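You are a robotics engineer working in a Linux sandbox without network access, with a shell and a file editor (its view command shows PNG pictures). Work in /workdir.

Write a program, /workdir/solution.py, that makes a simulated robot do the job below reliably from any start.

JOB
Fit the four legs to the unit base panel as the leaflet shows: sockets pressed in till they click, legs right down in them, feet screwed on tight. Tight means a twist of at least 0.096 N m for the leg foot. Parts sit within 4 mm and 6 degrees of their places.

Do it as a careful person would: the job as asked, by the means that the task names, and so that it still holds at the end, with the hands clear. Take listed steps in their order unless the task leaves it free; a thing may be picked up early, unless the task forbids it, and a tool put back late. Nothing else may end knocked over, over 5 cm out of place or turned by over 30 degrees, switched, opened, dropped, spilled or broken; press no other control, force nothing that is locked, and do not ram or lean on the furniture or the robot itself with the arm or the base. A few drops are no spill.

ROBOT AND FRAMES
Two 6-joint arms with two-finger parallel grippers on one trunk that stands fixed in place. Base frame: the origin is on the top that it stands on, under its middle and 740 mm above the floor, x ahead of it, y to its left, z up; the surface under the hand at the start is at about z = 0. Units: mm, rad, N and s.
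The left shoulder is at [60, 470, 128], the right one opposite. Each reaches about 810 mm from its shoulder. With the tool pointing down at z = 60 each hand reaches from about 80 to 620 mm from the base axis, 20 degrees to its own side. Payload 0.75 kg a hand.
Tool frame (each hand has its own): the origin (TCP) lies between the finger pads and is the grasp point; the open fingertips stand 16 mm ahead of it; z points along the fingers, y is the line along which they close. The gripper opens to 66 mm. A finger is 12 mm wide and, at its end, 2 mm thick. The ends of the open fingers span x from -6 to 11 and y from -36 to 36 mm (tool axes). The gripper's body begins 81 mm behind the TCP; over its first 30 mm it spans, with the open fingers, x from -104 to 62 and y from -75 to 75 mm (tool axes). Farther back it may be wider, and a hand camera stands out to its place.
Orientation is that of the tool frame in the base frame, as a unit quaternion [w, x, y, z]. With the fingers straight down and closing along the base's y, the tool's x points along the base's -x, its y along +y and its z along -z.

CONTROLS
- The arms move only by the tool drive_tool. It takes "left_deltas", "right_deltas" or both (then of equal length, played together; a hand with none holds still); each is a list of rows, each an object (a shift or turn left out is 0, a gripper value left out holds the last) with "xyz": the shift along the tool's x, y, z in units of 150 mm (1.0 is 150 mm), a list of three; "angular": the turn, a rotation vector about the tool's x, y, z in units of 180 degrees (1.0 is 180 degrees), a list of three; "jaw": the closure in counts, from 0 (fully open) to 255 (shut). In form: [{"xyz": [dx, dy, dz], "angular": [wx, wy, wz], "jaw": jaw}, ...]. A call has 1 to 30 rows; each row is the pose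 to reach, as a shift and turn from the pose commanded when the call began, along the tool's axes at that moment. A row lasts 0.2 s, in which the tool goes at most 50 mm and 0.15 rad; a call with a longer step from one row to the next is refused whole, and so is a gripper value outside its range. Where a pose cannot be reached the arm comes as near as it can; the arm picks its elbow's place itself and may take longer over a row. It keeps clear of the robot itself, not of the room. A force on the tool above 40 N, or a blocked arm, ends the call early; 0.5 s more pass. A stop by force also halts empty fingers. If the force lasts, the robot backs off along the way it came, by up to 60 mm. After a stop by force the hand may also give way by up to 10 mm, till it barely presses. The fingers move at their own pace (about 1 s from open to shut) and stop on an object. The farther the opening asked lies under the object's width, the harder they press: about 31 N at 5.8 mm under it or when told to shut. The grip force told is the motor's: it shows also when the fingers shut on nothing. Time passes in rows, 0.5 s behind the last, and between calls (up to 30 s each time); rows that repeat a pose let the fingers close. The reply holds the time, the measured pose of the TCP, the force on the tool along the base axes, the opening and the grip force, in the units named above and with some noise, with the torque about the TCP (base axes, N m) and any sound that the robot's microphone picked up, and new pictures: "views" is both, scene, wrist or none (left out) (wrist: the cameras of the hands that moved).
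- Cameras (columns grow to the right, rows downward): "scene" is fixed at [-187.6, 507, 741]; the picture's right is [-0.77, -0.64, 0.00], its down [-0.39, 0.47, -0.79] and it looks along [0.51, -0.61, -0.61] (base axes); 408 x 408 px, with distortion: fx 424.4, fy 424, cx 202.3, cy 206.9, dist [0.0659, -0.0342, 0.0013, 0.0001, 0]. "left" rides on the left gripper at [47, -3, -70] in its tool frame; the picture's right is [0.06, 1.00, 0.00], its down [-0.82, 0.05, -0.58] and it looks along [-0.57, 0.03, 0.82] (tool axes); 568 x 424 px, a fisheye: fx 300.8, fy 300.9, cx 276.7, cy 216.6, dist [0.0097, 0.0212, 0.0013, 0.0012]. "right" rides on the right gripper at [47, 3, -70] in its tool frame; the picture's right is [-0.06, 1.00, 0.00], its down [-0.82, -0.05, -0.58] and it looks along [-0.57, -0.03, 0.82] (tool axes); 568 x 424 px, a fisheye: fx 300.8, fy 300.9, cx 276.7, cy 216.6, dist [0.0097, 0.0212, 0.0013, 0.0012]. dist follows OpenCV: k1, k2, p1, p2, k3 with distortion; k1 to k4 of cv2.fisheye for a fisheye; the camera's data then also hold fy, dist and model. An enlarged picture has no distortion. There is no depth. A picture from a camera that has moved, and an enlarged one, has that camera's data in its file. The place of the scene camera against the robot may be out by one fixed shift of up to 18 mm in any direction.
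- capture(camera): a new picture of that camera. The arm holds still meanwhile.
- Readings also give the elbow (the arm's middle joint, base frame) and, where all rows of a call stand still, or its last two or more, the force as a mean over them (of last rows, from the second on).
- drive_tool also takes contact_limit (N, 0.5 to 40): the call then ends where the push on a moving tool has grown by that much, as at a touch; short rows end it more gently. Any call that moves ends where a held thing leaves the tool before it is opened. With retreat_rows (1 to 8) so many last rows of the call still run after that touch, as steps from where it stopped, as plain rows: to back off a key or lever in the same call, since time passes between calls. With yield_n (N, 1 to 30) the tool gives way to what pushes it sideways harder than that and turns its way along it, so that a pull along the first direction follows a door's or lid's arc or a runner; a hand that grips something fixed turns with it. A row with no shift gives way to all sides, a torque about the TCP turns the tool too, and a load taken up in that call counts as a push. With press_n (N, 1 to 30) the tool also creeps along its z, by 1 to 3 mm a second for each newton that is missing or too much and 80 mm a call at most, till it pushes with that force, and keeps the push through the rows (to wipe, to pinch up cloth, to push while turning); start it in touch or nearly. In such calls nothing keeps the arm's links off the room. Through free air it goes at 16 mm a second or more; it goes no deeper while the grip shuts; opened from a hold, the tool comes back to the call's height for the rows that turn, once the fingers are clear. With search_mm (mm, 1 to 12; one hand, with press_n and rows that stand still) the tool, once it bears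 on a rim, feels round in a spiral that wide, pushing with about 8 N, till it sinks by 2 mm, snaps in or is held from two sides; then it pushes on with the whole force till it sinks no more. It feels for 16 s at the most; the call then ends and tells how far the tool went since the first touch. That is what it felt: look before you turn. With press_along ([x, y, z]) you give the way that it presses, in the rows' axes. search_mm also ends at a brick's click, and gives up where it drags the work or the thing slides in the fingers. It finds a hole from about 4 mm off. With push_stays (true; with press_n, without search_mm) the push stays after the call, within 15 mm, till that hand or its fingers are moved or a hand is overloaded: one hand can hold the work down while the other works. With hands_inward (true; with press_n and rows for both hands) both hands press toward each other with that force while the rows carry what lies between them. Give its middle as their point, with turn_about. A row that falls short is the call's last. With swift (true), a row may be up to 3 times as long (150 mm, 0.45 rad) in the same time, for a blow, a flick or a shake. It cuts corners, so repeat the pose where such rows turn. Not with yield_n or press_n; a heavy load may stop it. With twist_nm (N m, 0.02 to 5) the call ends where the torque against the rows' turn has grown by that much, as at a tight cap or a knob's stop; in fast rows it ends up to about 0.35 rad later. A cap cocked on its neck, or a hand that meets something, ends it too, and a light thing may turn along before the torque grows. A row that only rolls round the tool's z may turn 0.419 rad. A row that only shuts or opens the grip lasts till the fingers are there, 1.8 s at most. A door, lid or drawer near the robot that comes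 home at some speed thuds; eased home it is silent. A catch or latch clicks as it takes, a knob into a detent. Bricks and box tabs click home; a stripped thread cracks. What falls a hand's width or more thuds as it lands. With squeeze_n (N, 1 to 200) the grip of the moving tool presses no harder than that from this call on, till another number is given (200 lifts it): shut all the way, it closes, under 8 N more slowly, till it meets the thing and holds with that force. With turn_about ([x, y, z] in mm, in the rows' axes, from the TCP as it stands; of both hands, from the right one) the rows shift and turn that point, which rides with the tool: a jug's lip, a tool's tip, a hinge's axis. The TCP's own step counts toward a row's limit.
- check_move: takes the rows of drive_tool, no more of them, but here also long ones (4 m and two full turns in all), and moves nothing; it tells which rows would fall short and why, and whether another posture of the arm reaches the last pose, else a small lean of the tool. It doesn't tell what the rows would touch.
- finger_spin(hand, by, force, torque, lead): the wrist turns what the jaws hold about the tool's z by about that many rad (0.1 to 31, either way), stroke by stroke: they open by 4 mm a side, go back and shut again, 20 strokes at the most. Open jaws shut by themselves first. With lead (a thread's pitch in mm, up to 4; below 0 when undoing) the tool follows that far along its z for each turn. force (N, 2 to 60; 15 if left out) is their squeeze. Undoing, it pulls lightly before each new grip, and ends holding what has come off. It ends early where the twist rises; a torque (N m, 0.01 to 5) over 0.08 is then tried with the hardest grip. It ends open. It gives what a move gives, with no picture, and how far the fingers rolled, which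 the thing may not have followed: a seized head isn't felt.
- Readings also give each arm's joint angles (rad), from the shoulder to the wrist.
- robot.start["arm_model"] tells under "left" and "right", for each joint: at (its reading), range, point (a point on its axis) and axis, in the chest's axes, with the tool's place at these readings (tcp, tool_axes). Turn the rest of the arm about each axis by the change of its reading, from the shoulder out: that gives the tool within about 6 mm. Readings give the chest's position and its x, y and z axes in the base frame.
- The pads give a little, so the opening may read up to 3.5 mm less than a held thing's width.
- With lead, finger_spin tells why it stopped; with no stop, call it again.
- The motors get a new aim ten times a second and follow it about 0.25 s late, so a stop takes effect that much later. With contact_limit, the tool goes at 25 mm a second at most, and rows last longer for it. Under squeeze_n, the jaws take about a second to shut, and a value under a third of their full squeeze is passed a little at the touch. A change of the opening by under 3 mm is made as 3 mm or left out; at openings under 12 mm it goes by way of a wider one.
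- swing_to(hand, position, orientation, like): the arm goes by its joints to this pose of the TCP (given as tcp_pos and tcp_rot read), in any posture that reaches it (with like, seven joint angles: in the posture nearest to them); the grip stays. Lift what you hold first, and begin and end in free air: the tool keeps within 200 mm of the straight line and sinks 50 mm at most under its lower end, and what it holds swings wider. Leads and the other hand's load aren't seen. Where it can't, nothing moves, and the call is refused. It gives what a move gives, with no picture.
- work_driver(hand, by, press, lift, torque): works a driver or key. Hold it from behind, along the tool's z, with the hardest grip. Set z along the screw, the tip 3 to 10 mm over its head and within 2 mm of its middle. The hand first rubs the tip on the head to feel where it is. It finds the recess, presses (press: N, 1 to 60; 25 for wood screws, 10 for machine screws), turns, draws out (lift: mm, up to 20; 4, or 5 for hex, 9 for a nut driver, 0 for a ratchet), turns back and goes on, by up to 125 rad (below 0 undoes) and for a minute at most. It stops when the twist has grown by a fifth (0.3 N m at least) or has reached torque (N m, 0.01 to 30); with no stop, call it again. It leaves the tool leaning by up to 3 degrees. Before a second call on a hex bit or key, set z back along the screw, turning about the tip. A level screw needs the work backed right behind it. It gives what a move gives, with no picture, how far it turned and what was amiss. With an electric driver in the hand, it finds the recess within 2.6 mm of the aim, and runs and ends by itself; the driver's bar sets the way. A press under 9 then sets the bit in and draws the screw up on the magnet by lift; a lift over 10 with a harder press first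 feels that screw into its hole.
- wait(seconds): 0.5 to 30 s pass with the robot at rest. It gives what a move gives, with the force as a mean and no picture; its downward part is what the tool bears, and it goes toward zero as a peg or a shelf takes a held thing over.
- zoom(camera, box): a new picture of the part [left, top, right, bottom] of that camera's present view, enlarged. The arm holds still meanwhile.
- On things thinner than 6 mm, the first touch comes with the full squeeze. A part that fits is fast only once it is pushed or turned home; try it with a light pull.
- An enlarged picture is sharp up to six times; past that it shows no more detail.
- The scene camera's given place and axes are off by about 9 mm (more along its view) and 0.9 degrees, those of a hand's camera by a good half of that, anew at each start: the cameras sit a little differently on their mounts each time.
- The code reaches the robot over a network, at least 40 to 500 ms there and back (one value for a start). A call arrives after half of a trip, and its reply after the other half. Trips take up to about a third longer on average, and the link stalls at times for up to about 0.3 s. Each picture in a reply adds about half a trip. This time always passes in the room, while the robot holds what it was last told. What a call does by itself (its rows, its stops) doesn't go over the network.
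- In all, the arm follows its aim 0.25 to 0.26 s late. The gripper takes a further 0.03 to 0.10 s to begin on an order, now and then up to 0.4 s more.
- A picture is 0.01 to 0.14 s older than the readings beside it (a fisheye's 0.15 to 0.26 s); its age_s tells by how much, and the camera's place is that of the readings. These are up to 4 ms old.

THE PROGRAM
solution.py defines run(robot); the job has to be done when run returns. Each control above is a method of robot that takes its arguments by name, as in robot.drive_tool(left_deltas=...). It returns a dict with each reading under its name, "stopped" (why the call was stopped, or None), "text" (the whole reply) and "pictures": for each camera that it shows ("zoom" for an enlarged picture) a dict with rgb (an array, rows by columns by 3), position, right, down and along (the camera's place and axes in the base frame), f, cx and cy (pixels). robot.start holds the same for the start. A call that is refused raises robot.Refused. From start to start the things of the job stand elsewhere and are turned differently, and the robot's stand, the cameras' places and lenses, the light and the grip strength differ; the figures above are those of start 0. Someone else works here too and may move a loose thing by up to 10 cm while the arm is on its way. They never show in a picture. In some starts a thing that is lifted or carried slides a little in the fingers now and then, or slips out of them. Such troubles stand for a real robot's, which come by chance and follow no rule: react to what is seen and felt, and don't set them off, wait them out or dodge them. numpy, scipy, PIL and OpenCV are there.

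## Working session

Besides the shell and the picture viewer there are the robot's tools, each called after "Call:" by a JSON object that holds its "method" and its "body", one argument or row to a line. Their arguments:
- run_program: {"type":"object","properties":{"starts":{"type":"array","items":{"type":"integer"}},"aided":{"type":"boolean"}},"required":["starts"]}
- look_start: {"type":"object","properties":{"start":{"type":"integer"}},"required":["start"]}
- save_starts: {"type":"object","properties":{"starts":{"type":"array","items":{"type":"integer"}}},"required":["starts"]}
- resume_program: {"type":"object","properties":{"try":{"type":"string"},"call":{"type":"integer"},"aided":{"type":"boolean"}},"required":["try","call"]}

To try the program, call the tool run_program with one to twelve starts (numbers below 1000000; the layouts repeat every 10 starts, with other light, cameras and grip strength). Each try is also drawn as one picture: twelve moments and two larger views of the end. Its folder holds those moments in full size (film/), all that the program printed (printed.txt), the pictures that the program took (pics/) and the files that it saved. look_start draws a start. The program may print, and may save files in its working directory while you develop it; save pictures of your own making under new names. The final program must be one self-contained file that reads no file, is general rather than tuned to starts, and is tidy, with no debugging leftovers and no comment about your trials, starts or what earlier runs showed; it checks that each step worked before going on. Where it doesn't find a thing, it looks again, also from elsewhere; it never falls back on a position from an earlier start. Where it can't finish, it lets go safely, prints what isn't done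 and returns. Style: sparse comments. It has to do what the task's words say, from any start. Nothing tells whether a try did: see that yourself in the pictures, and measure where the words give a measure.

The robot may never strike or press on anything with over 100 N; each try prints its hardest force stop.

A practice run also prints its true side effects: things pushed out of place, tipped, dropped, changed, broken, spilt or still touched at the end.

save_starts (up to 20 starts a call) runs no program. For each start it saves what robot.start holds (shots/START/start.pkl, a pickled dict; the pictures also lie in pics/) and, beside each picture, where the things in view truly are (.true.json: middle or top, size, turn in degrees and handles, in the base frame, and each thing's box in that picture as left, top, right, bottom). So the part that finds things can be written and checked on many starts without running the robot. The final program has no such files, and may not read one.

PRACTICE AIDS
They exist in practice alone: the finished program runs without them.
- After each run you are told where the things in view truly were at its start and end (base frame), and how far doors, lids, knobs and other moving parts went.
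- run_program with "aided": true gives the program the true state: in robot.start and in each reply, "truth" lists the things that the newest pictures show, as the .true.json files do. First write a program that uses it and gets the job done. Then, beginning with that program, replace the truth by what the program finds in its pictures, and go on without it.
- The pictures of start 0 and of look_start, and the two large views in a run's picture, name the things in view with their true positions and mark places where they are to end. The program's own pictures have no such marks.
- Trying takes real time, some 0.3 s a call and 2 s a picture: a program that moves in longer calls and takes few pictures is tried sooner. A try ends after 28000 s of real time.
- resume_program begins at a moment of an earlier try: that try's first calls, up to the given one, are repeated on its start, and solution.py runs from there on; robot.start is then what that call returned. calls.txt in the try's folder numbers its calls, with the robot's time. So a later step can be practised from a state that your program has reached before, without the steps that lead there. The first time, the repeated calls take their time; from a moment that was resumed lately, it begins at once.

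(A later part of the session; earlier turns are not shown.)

```bash
cd /workdir && cat src/40_arm* src/70_run*
```

```text
# ---------------------------------------------------------------- one arm

OPEN = 66.0
# Reading minus command of each joint while it rises and while it falls.
LAG = np.array([(-3, 3), (1, 33), (-4, 14), (-4, 4), (-5, 8), (-5, 5)]) * 1e-3
STIFFNESS = np.array([43, 265, 227, 10, 37, 10]) * 1e3


def stations(A, B, step=45.0, turn=0.14):
    d = gap6(B, A)
    n = max(1, math.ceil(norm(d[:3]) / step), math.ceil(norm(d[3:]) / turn))
    return [pose(rot(d[3:] * k / n) @ A[:3, :3], A[:3, 3] + d[:3] * k / n) for k in range(1, n + 1)]


class Arm:
    def __init__(self, robot, side):
        self.robot, self.side = robot, side
        start, model = robot.start, robot.start['arm_model'][side]
        chest = pose(np.array(start['chest axes'], float).T, start['chest position'])
        self.live = [i for i, axis in enumerate(model['axis']) if norm(axis) > 0.5]
        self.at, self.limits = np.array(model['at'])[self.live], np.array(model['range'])[self.live]
        self.axes = unit(np.array(model['axis'])[self.live] @ chest[:3, :3].T)
        self.points = apply(chest, np.array(model['point'])[self.live])
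        self.home = chest @ pose(Rotation.from_matrix(np.array(model['tool_axes']).T).as_matrix(), model['tcp'])
        self.shoulder = self.points[1]
        self.hand_length = norm(self.home[:3, 3] - self.points[4])
        upper, fore = self.points[2] - self.points[1], self.points[4] - self.points[2]
        self.upper, self.fore = norm(upper), norm(fore)
        self.crook = self.at[2] - angle(upper, fore)
        self.signs = np.sign([self.axes[0, 2], 1, 1, self.axes[3] @ fore, 1, self.axes[5] @ self.home[:3, 2]])
        self.errors, self.lag = np.zeros(16), LAG.copy()
        self.part, self.hold, self.sounds, self.knows_fingers = None, None, '', False
        self.take(start)
        self.wide = start['pictures'][side]
        self.mount = inv(self.read) @ picture_pose(self.wide)
        self.sent, self.anchored = self.q.copy(), False

    # Kinematics

    def chain(self, q):
        T, axes, points = np.eye(4), [], []
        for axis, point, turn in zip(self.axes, self.points, q - self.at):
            axes.append(T[:3, :3] @ axis)
            points.append(apply(T, point))
            R = rot(axis * turn)
            T = T @ pose(R, point - R @ point)
        T, axes = T @ self.home, np.array(axes)
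        return T, np.vstack([np.cross(axes, T[:3, 3] - points).T, axes.T])

    def true(self, q, errors=None):
        """Tool pose with the joints' offsets, their sag and the hand's offset allowed for."""
        e = self.errors if errors is None else errors
        lever = self.chain(q)[1][2] / 400
        T, J = self.chain(q + e[:6] + lever * np.r_[0, e[6:10], 0])
        return T @ exp6(e[10:]), J

    def solve(self, T, q, model):
        for _ in range(25):
            F, J = model(q)
            miss = gap6(T, F)
            if norm(miss[:3]) < 0.02 and norm(miss[3:]) < 1e-4:
                return q
            weights = np.array([1, 1, 1, 200, 200, 200])
            J = J * weights[:, None]
            step = np.linalg.solve(J.T @ J + np.eye(6), J.T @ (miss * weights))
            q = q + step * min(1, 0.5 / abs(step).max())
        return None

    def heading(self, p):
        return math.atan2(p[1] - self.shoulder[1], p[0] - self.shoulder[0])

    def wrist(self, T):
        return T[:3, 3] - T[:3, 2] * self.hand_length

    def stretch(self, T):
        return norm(self.wrist(T) - self.shoulder) / (self.upper + self.fore)

    def rough(self, T):
        """Joint angles for a pose without the arm's errors, or None near a limit or a singular posture."""
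        out, swivel = self.wrist(T) - self.shoulder, self.heading(self.wrist(T))
        if not 0.3 < self.stretch(T) < 0.995:
            return None
        bend = math.acos((out @ out - self.upper ** 2 - self.fore ** 2) / (2 * self.upper * self.fore))
        lean = angle(out, Z) - math.atan2(self.fore * math.sin(bend), self.upper + self.fore * math.cos(bend))
        R = rot(-Y * (lean + bend)) @ rot(-Z * swivel) @ T[:3, :3]
        return self.allowed(self.signs * (swivel, lean - self.crook, bend + self.crook, math.atan2(R[1, 2], R[0, 2]),
                                          angle(R[:, 2], Z), math.atan2(R[2, 1], -R[2, 0])))

    def allowed(self, q, margin=0.06):
        inside = q is not None and np.all(q > self.limits[:, 0] + margin) and np.all(q < self.limits[:, 1] - margin)
        regular = inside and q[4] > 3.3 * margin and abs(q[3]) < 2.2 - 5 * margin and q[2] > self.crook + 4 * margin
        return q if regular else None

    def joints(self, T):
        seed = self.rough(T)
        return None if seed is None else self.allowed(self.solve(T, seed, self.true))

    def aim(self, p, tilt=0.0, roll=0.0):
        """Tool pose at p that points down, leaning away from the shoulder by tilt."""
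        R = rot(Z * self.heading(p)) @ rot(Y * (math.pi - tilt)) @ rot(Z * roll)
        return pose(R, p)

    def trace(self, poses):
        q, path = self.q, []
        for T in poses:
            before, q = q, self.allowed(self.solve(T, q, self.true), 0.02)
            if q is None or abs(q - before).max() > 0.7:
                return None
            path.append(q)
        return path

    def between(self, corners):
        """Joint angles in short steps along straight lines through the corners."""
        path = []
        for a, b in zip(corners, corners[1:]):
            speed = self.chain((a + b) / 2)[1] @ (b - a)
            n = max(1, norm(speed[:3]) / 32, norm(speed[3:]) / 0.11, abs(b - a).max() / 0.12)
            path += list(line(a, b, math.ceil(n) + 1)[1:])
        return path

    # Commands

    def take(self, reply):
        self.reply = reply
        w, x, y, z = reply[self.side + '_tcp_rot']
        self.read = pose(Rotation.from_quat([x, y, z, w]).as_matrix(), reply[self.side + '_tcp_pos'])
        q = np.array(reply[self.side + '_joint angles'])[self.live]
        exact = self.solve(self.read, q, self.chain)
        self.q = q if exact is None else exact
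        self.T = self.true(self.q)[0]
        self.width = reply[self.side + '_width']
        self.sounds += str(reply.get('heard') or '')
        self.settled = False

    def send(self, path, jaw=None, **options):
        """Plays joint aims as rows; tells whether they ran to their end."""
        base = self.chain(self.sent)[0]
        poses = [base]
        for q in path:
            poses += stations(poses[-1], self.chain(q)[0])
        for i in range(0, len(poses) - 1, 30):
            steps = [log6(inv(poses[i]) @ T) for T in poses[i + 1:i + 31]]
            rows = [{'xyz': (d[:3] / 150).tolist(), 'angular': (d[3:] / math.pi).tolist()} for d in steps]
            if jaw is not None:
                rows[0]['jaw'] = int(round(255 * (1 - np.clip(jaw / OPEN, 0, 1))))
            self.take(self.robot.drive_tool(**{self.side + '_deltas': rows}, **options))
            if self.reply['stopped'] or 'out of reach' in self.reply['text']:
                self.sent, self.anchored = self.q.copy(), False
                return False
        self.sent = path[-1]
        return True

    def play(self, path, jaw=None):
        if not self.send(path, jaw):
            raise Trouble(f"the {self.side} arm was stopped: {self.reply['stopped'] or 'out of reach'}")

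    def lead(self, path, force=np.zeros(3)):
        """Joint aims that run ahead of path by each joint's friction, and exert the force."""
        aims, last, ahead = [], self.q, self.q - self.sent
        for q in path:
            bend = force @ self.chain(q)[1][:3] / STIFFNESS
            way = q - last + 0.1 * bend
            moving = abs(way) > 4e-4
            ahead = np.where(moving, np.where(way > 0, self.lag[:, 0], self.lag[:, 1]), ahead)
            last = np.where(moving, q, last)
            aims.append(q - ahead + bend)
        return aims

    def follow(self, path, jaw=None):
        before = ([self.q] + path)[-2]
        self.play(self.lead(path), jaw)
        lag, way = self.q - self.sent, (path[-1] < before).astype(int)
        for j in np.flatnonzero(abs(path[-1] - before) > 0.015):
            known = self.lag[j, way[j]]
            self.lag[j, way[j]] += np.clip(0.3 * (lag[j] - known), -0.003, 0.003)

    def anchor(self):
        """Makes the commanded pose known again; only in free air."""
        if not self.anchored:
            x, y, z, w = Rotation.from_matrix(self.read[:3, :3]).as_quat()
            self.sent = self.q.copy()
            self.take(self.robot.swing_to(hand=self.side, position=self.read[:3, 3].tolist(), orientation=[w, x, y, z],
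                                          like=self.reply[self.side + '_joint angles']))
            self.anchored = True

    def move(self, poses):
        path = self.trace(poses)
        if path is None:
            raise Trouble(f'the {self.side} arm cannot take that path')
        self.follow(path)

    def back_off(self, way, distance):
        """Draws away along a straight line, or else upward."""
        for way in (way, Z):
            path = self.trace([shifted(self.T, way * distance * part) for part in (0.05, 0.14, 0.27, 0.45, 0.7, 1)])
            if path:
                return self.follow(path)
        self.follow(self.between([self.q, self.q - np.eye(6)[1] * 0.16]))

    def nudge(self, T, point, way, strict):
        """Adds to the joints' aims what is missing to T, sparing the joints that would have to turn back."""
        J = self.true(self.q)[1]
        J[:3] += np.cross(J[3:].T, self.T[:3, :3] @ point).T
        miss = np.r_[apply(T, point) - apply(self.T, point), gap6(T, self.T)[3:]]
        step = np.linalg.solve(J, miss if strict else np.r_[way * (miss[:3] @ way), 0, 0, 0])
        free = 0.5 * abs(step) + (0.01, 0, 0, 0, 0, 0) + 1e-4
        W = np.diag([10, 10, 10, 50, 50, 20.0])
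        W[:3, :3] -= 9.3 * np.outer(way, way)
        A = W @ J * free
        step += free * np.linalg.solve(A.T @ A + np.eye(6), A.T @ W @ (miss - J @ step))
        self.play([self.sent + step])

    def ease(self, T, point, way):
        """Comes to T along a straight line, on which the joints' friction stays the same."""
        self.move(stations(self.T, shifted(T, way * 56), 15) + [shifted(T, way * h) for h in (44, 34)])
        for h in (25, 17, 11, 6, 3, 0):
            self.nudge(shifted(T, way * h), point, way, h > 15)
            short = (apply(self.T, point) - apply(T, point)) @ way - h
            if short > 7: LOG('short', h, short)
            if short > 12:
                raise Trouble(f'something is in the way of the {self.side} hand')
        self.origin = (self.T, self.q, self.sent)

    def sunk(self, depth, push=0.0):
        """Joint aims for going on from the end of ease by depth, bearing down with push."""
        T, q, sent = self.origin
        there = self.solve(shifted(T, -Z * depth), q, self.true)
        if there is None:
            raise Trouble(f'the {self.side} arm cannot go straight down')
        return sent + there - q - push * self.chain(there)[1][2] / STIFFNESS

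    def ramp(self, *stages):
        """Rows from the present aims through stages of (aims, number of rows)."""
        path = [self.sent]
        for aims, rows in stages:
            path += list(line(path[-1], aims, rows + 1)[1:])
        return path[1:]

    def grip(self, opening):
        if not self.send([self.sent], opening) and self.reply['stopped']:
            raise Trouble(f"the {self.side} fingers were stopped: {self.reply['stopped']}")

    def balls(self):
        balls = hand_balls(self.width)
        if self.part:
            own = self.part.shape.balls
            balls = np.vstack([balls, np.c_[apply(self.hold, own[:, :3]), own[:, 3]]])
        return balls

    def look(self, around=None):
        """A picture of the hand's camera, enlarged to the points around if given."""
        if not self.settled:
            self.play([self.sent])
            self.settled = True
        T = self.T @ self.mount
        if around is None:
            pic = self.robot.capture(camera=self.side)['pictures'][self.side]
        else:
            wide = View(self.wide, T)
            p = np.clip(wide.project(around), 0, wide.size)
            half = np.clip(np.ptp(p, axis=0).max() / 2 + 8, 55, wide.size.min() / 2)
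            middle = np.clip((p.min(0) + p.max(0)) / 2, half, wide.size - half)
            box = np.r_[middle - half, middle + half].round().astype(int).tolist()
            pic = self.robot.zoom(camera=self.side, box=box)['pictures']['zoom']
        view = View(pic, T, self.q)
        view.hide_fingers(self.T, self.width)
        return view

    # Calibration

    def find_fingers(self):
        """Sets the camera's place on the hand from how it sees the open fingers."""
        view = self.look(apply(self.T, [(x, y, z) for x in (-18, 18) for y in (-48, 48) for z in (16, -5)]))
        looks = [(view, view.red, np.zeros_like(view.hidden))]
        fit = max((Fit(lambda eye: finger_outline(eye, self.width), looks, self.T, [6, 6, 8, .006, .006, .006],
                       (8, 5, 3, 1.5, 0.8), self.T @ pose(p=(x, y, z)))
                   for x in (-6, 6) for y in (-4, 4) for z in (-8, 8)), key=lambda f: f.count)
        if fit.support < 0.8:
            return False
        self.mount = inv(fit.T) @ view.T
        return True

    def calibrate(self, views, panel):
        """Fits the arm's errors, all but the swivel's, to views of the panel; gives the panel's pose as it sees it."""
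        slack = np.r_[np.array([0, 0.5, 0.5, 3, 2, 3, 0.3, 0.3, 1, 0.4]) * DEG, 1, 1, 1.5, np.full(3, 0.6 * DEG)]
        play = np.diag(np.r_[1, 1, 1, np.full(3, 0.15 * DEG)] ** 2)
        x = np.zeros(19)

        def placed(x):
            return panel @ exp6(np.r_[x[16:18] * 100, 0, 0, 0, x[18] * 0.3])

        def misses(x):
            return np.concatenate([W @ log6(inv(self.true(q, x[:16] * slack)[0] @ seen) @ placed(x))
                                   for q, seen, W in sights] + [x])

        for off, support, least in ((90, 0.5, 2), (30, 0.7, 3), (10, 0.8, 3), (6, 0.8, 5)):
            sights = []
            for view in views:
                fit = refind_panel([view], placed(x), off) if off > 10 else fit_panel([view], placed(x), off)
                if fit and fit.support > support and fit.count > 120:
                    weights = np.linalg.cholesky(np.linalg.inv(fit.cov + play)).T
                    sights.append((view.q, inv(self.true(view.q)[0]) @ fit.T, weights))
            if len(sights) < least:
                return None
            x = least_squares(misses, x, loss='soft_l1', f_scale=2, max_nfev=10).x
            self.correct(x[:16] * slack, views)
        return placed(x)

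    def correct(self, errors, views):
        self.errors = errors
        self.T = self.true(self.q)[0]
        for view in views:
            view.T = self.true(view.q)[0] @ self.mount


def align(arms, panels, views):
    """Sets the swivels' errors so that both arms see the panel in one place, and gives that."""
    def seen(x):
        return [turned(T, Z * turn, arm.shoulder) for arm, T, turn in zip(arms, panels, x)]

    x = least_squares(lambda x: np.r_[gap6(*seen(x)) * (1, 1, 1, 0, 0, 300), x * 20], [0, 0]).x
    for arm, turn, own in zip(arms, x, views):
        arm.correct(arm.errors + np.eye(16)[0] * turn * arm.signs[0], own)
    return seen(x)[0]


def run(robot):
    job = Job(robot)
    try:
        job.work(job.calibrate())
    except job.troubles as trouble:
        print('Stopped:', trouble)
    job.withdraw()
    job.report()
```

```bash
cd /workdir && cat src/10_geom* src/20_shapes* src/30_vision*
```

```text
"""Fits four sockets, legs and feet to the unit base panel. Units: mm, rad, N."""
import contextlib
import itertools
import math

import cv2
import numpy as np
from scipy.optimize import least_squares
from scipy.spatial.transform import Rotation

X, Y, Z = np.eye(3)
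DEG = math.pi / 180


class Trouble(Exception):
    """A step did not work; the room has to be looked over again."""


class Replan(Exception):
    """A part lies otherwise than was planned for."""


# ---------------------------------------------------------------- geometry

def unit(v):
    v = np.asarray(v, float)
    return v / (np.linalg.norm(v, axis=-1, keepdims=True) + 1e-12)


def norm(v):
    return float(np.linalg.norm(v))


def angle(a, b):
    return math.atan2(norm(np.cross(a, b)), float(np.dot(a, b)))


def rot(v):
    return cv2.Rodrigues(np.array(v, float).reshape(3, 1))[0]


def rotvec(R):
    return Rotation.from_matrix(R).as_rotvec()


def pose(R=np.eye(3), p=(0, 0, 0)):
    T = np.eye(4)
    T[:3, :3], T[:3, 3] = R, p
    return T


def inv(T):
    return pose(T[:3, :3].T, -T[:3, :3].T @ T[:3, 3])


def apply(T, P):
    return np.asarray(P, float) @ T[:3, :3].T + T[:3, 3]


def shifted(T, d):
    return pose(T[:3, :3], T[:3, 3] + d)


def turned(T, w, about):
    R = rot(w)
    return pose(R @ T[:3, :3], about + R @ (T[:3, 3] - about))


def exp6(x):
    return pose(rot(x[3:6]), x[:3])


def log6(T):
    return np.r_[T[:3, 3], rotvec(T[:3, :3])]


def gap6(goal, T):
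    return np.r_[goal[:3, 3] - T[:3, 3], rotvec(goal[:3, :3] @ T[:3, :3].T)]


def frame(z, y, p=(0, 0, 0)):
    z = unit(z)
    x = unit(np.cross(y, z))
    return pose(np.c_[x, np.cross(z, x), z], p)


def level(yaw):
    return np.array([math.cos(yaw), math.sin(yaw), 0.0])


def ring(n):
    a = np.arange(n) * 2 * math.pi / n
    return np.c_[np.cos(a), np.sin(a), np.zeros(n)]


def line(a, b, n):
    return np.linspace(np.asarray(a, float), np.asarray(b, float), n)


# ---------------------------------------------------------------- shapes

class Shape:
    """A part as a stack of cylinders (radius, from z, to z); z is up once fitted.

    grips: z at which it is held from its upper and from its lower end.
    seat: its height on the thing that takes it. entry: how far it slides in to get there.
    """

    def __init__(self, name, stack, grips, seat, entry):
        self.name, self.stack = name, np.array(stack, float)
        self.grips, self.seat, self.entry = grips, seat, entry
        self.low, self.high = self.stack[:, 1].min(), self.stack[:, 2].max()
        self.middle = Z * (self.low + self.high) / 2
        self.rims = np.array([np.vstack([ring(20) * r + Z * a, ring(20) * r + Z * b]) for r, a, b in stack])
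        self.balls = np.array([(*(u * (r - 7) + Z * z), 7) for r, a, b in stack if b - a > 4 for u in ring(6)
                               for z in np.linspace(a + min(7, b - a), b - min(7, b - a), 1 + int((b - a) / 25))])

    def grasp(self, turn, tilt):
        """The tool's pose in the part's frame."""
        return pose(rot(Z * turn) @ rot(Y * (math.pi - tilt)), Z * self.grips[int(abs(tilt) > 1.7)])

    def resting(self, spot, yaw, lean):
        R = rot(Z * yaw) @ rot(Y * lean)
        return pose(R, spot - R @ self.middle * (1, 1, 0) - Z * (self.rims @ R[2]).min())

    def hit(self, eye, P):
        d = P - eye
        dz = np.where(abs(d[:, 2]) < 1e-6, 1e-6, d[:, 2])
        nearest = -(d[:, :2] @ eye[:2]) / (np.sum(d[:, :2] ** 2, 1) + 1e-9)
        hit = np.zeros(len(P), bool)
        for r, a, b in self.stack:
            ta, tb = (a - eye[2]) / dz, (b - eye[2]) / dz
            t = np.clip(nearest, np.minimum(ta, tb), np.maximum(ta, tb))
            hit |= (t > 0) & (np.linalg.norm(eye[:2] + t[:, None] * d[:, :2], axis=1) < r)
        return hit

    def distance(self, P):
        rho = np.hypot(P[..., 0], P[..., 1])
        return np.min([np.hypot(np.maximum(rho - r, 0), np.maximum(np.maximum(a - P[..., 2], P[..., 2] - b), 0))
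                       + np.minimum(np.maximum(rho - r, np.maximum(a - P[..., 2], P[..., 2] - b)), 0)
                       for r, a, b in self.stack], 0)

    def outline(self, eye):
        """Silhouette points seen from eye, with their outward directions."""
        u = ring(90)
        P, D = [], []
        away, heading = math.hypot(eye[0], eye[1]), math.atan2(eye[1], eye[0])
        for r, a, b in self.stack:
            P += [u * r + Z * a, u * r + Z * b]
            D += [np.cross(Z, u)] * 2
            n = int((b - a) / 2.5)
            if away > r and n > 1:
                for side in (-1, 1):
                    p = r * level(heading + side * math.acos(r / away))
                    P.append(line(p + Z * (a + 1), p + Z * (b - 1), n))
                    D.append(np.tile(Z, (n, 1)))
        P, D = np.vstack(P), np.vstack(D)
        N = unit(np.cross(D, P - eye))
        front, back = self.hit(eye, P + 0.12 * N), self.hit(eye, P - 0.12 * N)
        keep = front != back
        return P[keep], (N * np.where(back, 1, -1)[:, None])[keep]


SOCKET = Shape('socket', [(7, -12, 0), (27.9, 0, 4.8), (21.45, 4.8, 32)], (26, 3), 0, 12)
LEG = Shape('leg', [(15.2, 0, 2.5), (16.75, 2.5, 33), (17.05, 33, 72), (16.3, 72, 93.2), (14, 93.2, 96)],
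            (76, 20), 5, 27)
FOOT = Shape('foot', [(21, 0, 31), (27.8, 31, 40), (26.5, 40, 41)], (36, 8), 90, 6)
SHAPES = (SOCKET, LEG, FOOT)
LYING = {SOCKET: 103, LEG: 90, FOOT: 77.5}
THREAD_LENGTH, LEAD, LEG_PLAY = 11.5, 4.0 / (2 * math.pi), 5 * DEG

# The panel's frame lies in the middle of its upper face.
PANEL_HALF, PANEL_THICK, HOLE_RADIUS = np.array([132.0, 190.0, 0.0]), 18.0, 7.15
HOLES = np.array([(a * 80.0, b * 140.0, 0.0) for a in (-1, 1) for b in (-1, 1)])


def panel_outline(eye):
    P, D, N = [], [], []
    for out in (X, -X, Y, -Y):
        mid, along = out * PANEL_HALF, np.cross(Z, out)
        # The long sides are white like the face, so a side in view ends at its lower edge.
        if out[0] and (eye - mid) @ out > 0:
            mid = mid - Z * PANEL_THICK
        half = abs(along @ PANEL_HALF) - 3
        P.append(line(mid - along * half, mid + along * half, int(half / 2)))
        D.append(np.tile(along, (len(P[-1]), 1)))
        N.append(np.tile(out, (len(P[-1]), 1)))
    for hole in HOLES:
        P.append(hole + ring(24) * HOLE_RADIUS)
        D.append(np.cross(Z, ring(24)))
        N.append(-ring(24))
    P, D, N = np.vstack(P), np.vstack(D), np.vstack(N)
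    across = unit(np.cross(D, P - eye))
    return P, across * np.sign(np.sum(across * N, 1))[:, None]


# Corners of a finger in the tool frame, y counted from its pad.
TIP_NEAR, TIP_FAR, TIP_BACK = np.array([(8.5, 0.1, 16), (-1.6, 0, 15.8), (8.5, 1.1, 16)])
EDGE_NEAR, EDGE_FAR = np.array([(4.0, 8.6, -20), (-7.0, 1.9, -20)])
FINGER = np.array([TIP_NEAR, TIP_FAR, TIP_BACK, TIP_FAR + 1.5 * Y, TIP_FAR + 4.2 * EDGE_FAR,
                   TIP_BACK + 3 * EDGE_NEAR, TIP_NEAR + 3 * EDGE_NEAR * (1, 0.1, 1), (-25, 36, -68)])
KNUCKLE = np.array([(x, y, z) for x, z in ((18, -30), (27, -42), (31, -55), (31, -66), (-25, -66)) for y in (2, 45)])


def both_fingers(P, opening):
    return [(P + Y * opening / 2) * (1, side, 1) for side in (-1, 1)]


def finger_outline(eye, opening):
    P, N = [], []
    for a, b in ((TIP_NEAR, TIP_FAR), (TIP_BACK, TIP_BACK + EDGE_NEAR), (TIP_FAR, TIP_FAR + 1.5 * EDGE_FAR)):
        for points in both_fingers(line(a, b, 24)[2:-2], opening):
            n = unit(np.cross(points[-1] - points[0], points - eye))
            inside = np.array([0, np.sign(points[0, 1]) * (opening / 2 + 3), 6])
            P.append(points)
            N.append(n * np.sign(np.sum(n * (points - inside), 1))[:, None])
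    return np.vstack(P), np.vstack(N)


# ---------------------------------------------------------------- pictures

def sample(img, p):
    flat = np.asarray(p, np.float32).reshape(-1, 2)
    rows = np.pad(flat, ((0, -len(flat) % 512), (0, 0))).reshape(-1, 512, 2)
    out = cv2.remap(img, rows, None, cv2.INTER_LINEAR, borderMode=cv2.BORDER_REPLICATE)
    return out.reshape(-1)[:len(flat)].reshape(np.shape(p)[:-1])


def picture_pose(pic):
    axes = np.array([pic['right'], pic['down'], pic['along']], float).T
    return pose(Rotation.from_matrix(axes).as_matrix(), pic['position'])


class View:
    def __init__(self, pic, T, q=None):
        self.T, self.q = T, q
        self.focal, self.centre = np.array([pic['f'], pic.get('fy', pic['f'])]), np.array([pic['cx'], pic['cy']])
        self.model, self.dist = pic.get('model'), pic.get('dist')
        self.rgb = cv2.GaussianBlur(pic['rgb'].astype(np.float32), (0, 0), 0.8)
        self.size = np.array(self.rgb.shape[1::-1])
        self.red = np.ascontiguousarray(self.rgb[..., 0])
        self.hidden = np.zeros(self.red.shape, np.uint8)
        wood = self.wood()
        paleness = (self.rgb[..., 2] - self.red * wood[2] / wood[0]) / wood[0]
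        self.white = np.float32(np.clip((paleness - 0.13) / 0.06, -1, 1) * (self.red > 0.4 * wood[0]))
        self.dark = np.float32(np.clip((0.6 + np.clip(paleness, 0, 0.22) - self.red / wood[0]) / 0.16, 0, 1))

    def pix(self, P):
        x, y, z = P[..., 0], P[..., 1], P[..., 2]
        k = self.dist
        if self.model == 'fisheye':
            r = np.hypot(x, y) + 1e-9
            t = np.minimum(np.arctan2(r, z), 1.5)
            s = t * t
            g = t * (1 + s * (k[0] + s * (k[1] + s * (k[2] + s * k[3])))) / r
        else:
            g = 1 / np.maximum(z, 1.0)
            if self.model == 'radial':
                s = np.minimum((x * x + y * y) * g * g, 1.5)
                g = g * (1 + s * (k[0] + s * k[1]))
        return np.stack([x * g, y * g], -1) * self.focal + self.centre

    def project(self, P):
        return self.pix((P - self.T[:3, 3]) @ self.T[:3, :3])

    def paint(self, mask, P, value=1):
        """Fills the silhouette of the convex body with corners P."""
        if self.model == 'fisheye' and len(P) <= 12:
            for trio in itertools.combinations(P, 3):
                edge = np.vstack([line(a, b, 8) for a, b in zip(trio, trio[1:] + trio[:1])])
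                cv2.fillPoly(mask, [np.round(self.project(edge)).astype(np.int32)], value)
        else:
            hull = cv2.convexHull(np.round(np.clip(self.project(P), -8000, 8000) * 4).astype(np.int32))
            cv2.fillConvexPoly(mask, hull, value, shift=2)

    def hide(self, shape, T):
        for rims in shape.rims:
            middle = rims.mean(0)
            self.paint(self.hidden, apply(T, rims + np.sign(rims - middle) * Z + unit((rims - middle) * (1, 1, 0)) * 2))

    def hide_fingers(self, tool, opening):
        for P in both_fingers(FINGER, opening) + both_fingers(KNUCKLE, opening):
            self.paint(self.hidden, apply(tool, P))
        grow = 2 * int(self.focal[0] / 100) + 1
        self.hidden = cv2.dilate(self.hidden, np.ones((grow, grow), np.uint8))

    def sees(self, p, hidden=None):
        inside = np.all((p > 2) & (p < self.size - 3), -1)
        return inside & (sample(self.hidden if hidden is None else hidden, p) == 0)

    def wood(self):
        """The table's colour: that of the warm, bright pixels."""
        c = self.rgb[::4, ::4].reshape(-1, 3)
        c = c[c[:, 0] > 0.55 * np.percentile(c[:, 0], 90)]
        warmth = np.log((c[:, 0] + 4) / (c[:, 2] + 4))
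        return np.median(c[warmth > np.percentile(warmth, 95) - 0.25], 0)


def find_edges(view, img, hidden, P, N, reach):
    """For outline points P (base frame), the nearest place where img rises along N."""
    p = view.project(P)
    n = view.project(P + 0.1 * N) - p
    scale = np.linalg.norm(n, axis=1) * 10
    n = unit(n)
    span = np.maximum(reach * scale, 1.5)
    s = np.arange(-math.ceil(min(span.max(), 60)) - 2, math.ceil(min(span.max(), 60)) + 2.1, 0.5)
    profile = sample(img, p[:, None] + s[:, None] * n[:, None])
    rise, s = profile[:, 4:] - profile[:, :-4], s[2:-2]
    peak = np.zeros(rise.shape, bool)
    peak[:, 1:-1] = (rise[:, 1:-1] >= rise[:, :-2]) & (rise[:, 1:-1] > rise[:, 2:])
    merit = np.where(peak & (abs(s) <= span[:, None]), rise * (1 - 0.5 * (s / span[:, None]) ** 2), 0)
    i, k = np.arange(len(p)), np.clip(merit.argmax(1), 1, len(s) - 2)
    a, b, c = rise[i, k - 1], rise[i, k], rise[i, k + 1]
    q = p + n * (s[k] + 0.25 * (a - c) / np.minimum(a - 2 * b + c, -1e-3))[:, None]
    seen = view.sees(p, hidden) & view.sees(q, hidden)
    return q, n, scale, seen, seen & (merit[i, k] > 3) & (b > 5)


class Fit:
    """Moves a body from the pose T0 until its outline lies on the edges of the pictures.

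    looks: (view, image that is brighter outside the body, mask of what is hidden).
    slack: how far the pose may be off, along and about the axes of T0.
    """

    def __init__(self, outline, looks, T0, slack, reaches, start=None):
        prior = np.diag(1 / np.asarray(slack, float) ** 2)
        T = T0 if start is None else start
        self.info, self.count, total = prior * 0, 0, 0
        for reach in reaches:
            found, total = [], 0
            for view, img, hidden in looks:
                P, N = outline(apply(inv(T), view.T[:3, 3]))
                q, n, scale, seen, ok = find_edges(view, img, hidden, apply(T, P), N @ T[:3, :3].T, reach)
                found.append((view, P[ok], q[ok], n[ok], scale[ok]))
                total += seen.sum()
            scale = np.concatenate([f[4] for f in found])
            if len(scale) < 8:
                self.count = 0
                break
            for _ in range(4):
                miss, J = map(np.concatenate, zip(*[self.linearise(T, *f) for f in found]))
                noise = np.maximum(reach / 6, np.hypot(0.12, 0.25 / scale))
                weight = 0.25 / (noise ** 2 + miss ** 2) ** 2 * noise ** 2
                self.info = (J.T * weight) @ J
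                step = np.linalg.solve(self.info + prior, J.T @ (weight * miss) - prior @ log6(inv(T0) @ T))
                T = T @ exp6(step)
            self.count = int(np.sum(abs(miss) < np.maximum(0.5, 0.8 / scale)))
        self.support, self.merit = self.count / max(total, 1), 2 * self.count - total
        self.T, self.cov = T, np.linalg.inv(self.info + prior)

    @staticmethod
    def linearise(T, view, P, q, n, scale):
        W = apply(T, P)
        p = view.project(W)
        G = np.stack([np.sum((view.project(W + 0.1 * T[:3, i]) - p) * n, 1) for i in range(3)], 1) * 10 / scale[:, None]
        return np.sum((q - p) * n, 1) / scale, np.c_[G, np.cross(P, G)]


class Grid:
    """The table seen from above."""

    def __init__(self, x, y, step):
        self.step = step
        self.points = np.stack(np.meshgrid(np.arange(*x, step), np.arange(*y, step), [0.0], indexing='ij'), -1)[:, :, 0]

    def gather(self, view, img, z):
        p = view.project(self.points + Z * z)
        return sample(img, p), view.sees(p)

    def white(self, views, z):
        """+1 where the views show white at height z, -1 where they show wood."""
        total, count = 0, 0
        for view in views:
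            value, seen = self.gather(view, view.white, z)
            total, count = total + value * seen, count + seen
        return np.float32(total / np.maximum(count, 1))

    def match(self, img, pattern, size, yaws, allowed=True):
        """Best place and turn for pattern(x, y), and its score from -1 to 1."""
        a = np.arange(-(size // self.step), size // self.step + 1) * self.step
        x, y = np.meshgrid(a, a, indexing='ij')
        best = (-1, None)
        for yaw in yaws:
            c, s = math.cos(yaw), math.sin(yaw)
            kernel = np.float32(pattern(c * x + s * y, c * y - s * x))
            score = cv2.filter2D(img, -1, kernel / abs(kernel).sum(), borderType=cv2.BORDER_CONSTANT) * allowed
            i = np.unravel_index(score.argmax(), score.shape)
            if score[i] > best[0]:
                best = (float(score[i]), pose(rot(Z * yaw), self.points[i]))
        return best


def panel_pattern(x, y):
    outside = np.maximum(abs(x) - PANEL_HALF[0], abs(y) - PANEL_HALF[1])
    return np.where(outside < 0, np.where(outside > -24, 1.0, 0.15), -1.5 * (outside < 20))


def search_panel(views):
    grid = Grid((0, 720), (-520, 520), 4.0)
    score, T = grid.match(grid.white(views, PANEL_THICK), panel_pattern, 260, np.arange(-90, 90, 3) * DEG)
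    return shifted(T, Z * PANEL_THICK) if score > 0.3 else None


def fit_panel(views, T, off, lift=None):
    lift = 0.7 * off if lift is None else lift
    return Fit(panel_outline, [(v, v.red * 0.6 - v.rgb[..., 2], v.hidden) for v in views], T,
               (off, off, lift, lift / 240, lift / 240, off / 330), [r for r in (16, 10, 6, 4, 2, 1) if r <= off])


def refind_panel(views, T, off):
    (x, y), yaw = T[:2, 3], log6(T)[5]
    grid = Grid((x - off - 220, x + off + 220), (y - off - 220, y + off + 220), 4.0)
    score, found = grid.match(grid.white(views, PANEL_THICK), panel_pattern, 260, yaw + np.arange(-12, 13, 3) * DEG,
                              np.linalg.norm(grid.points - T[:3, 3], axis=-1) < off)
    return fit_panel(views, shifted(found, Z * PANEL_THICK), 20) if score > 0.2 else None
```

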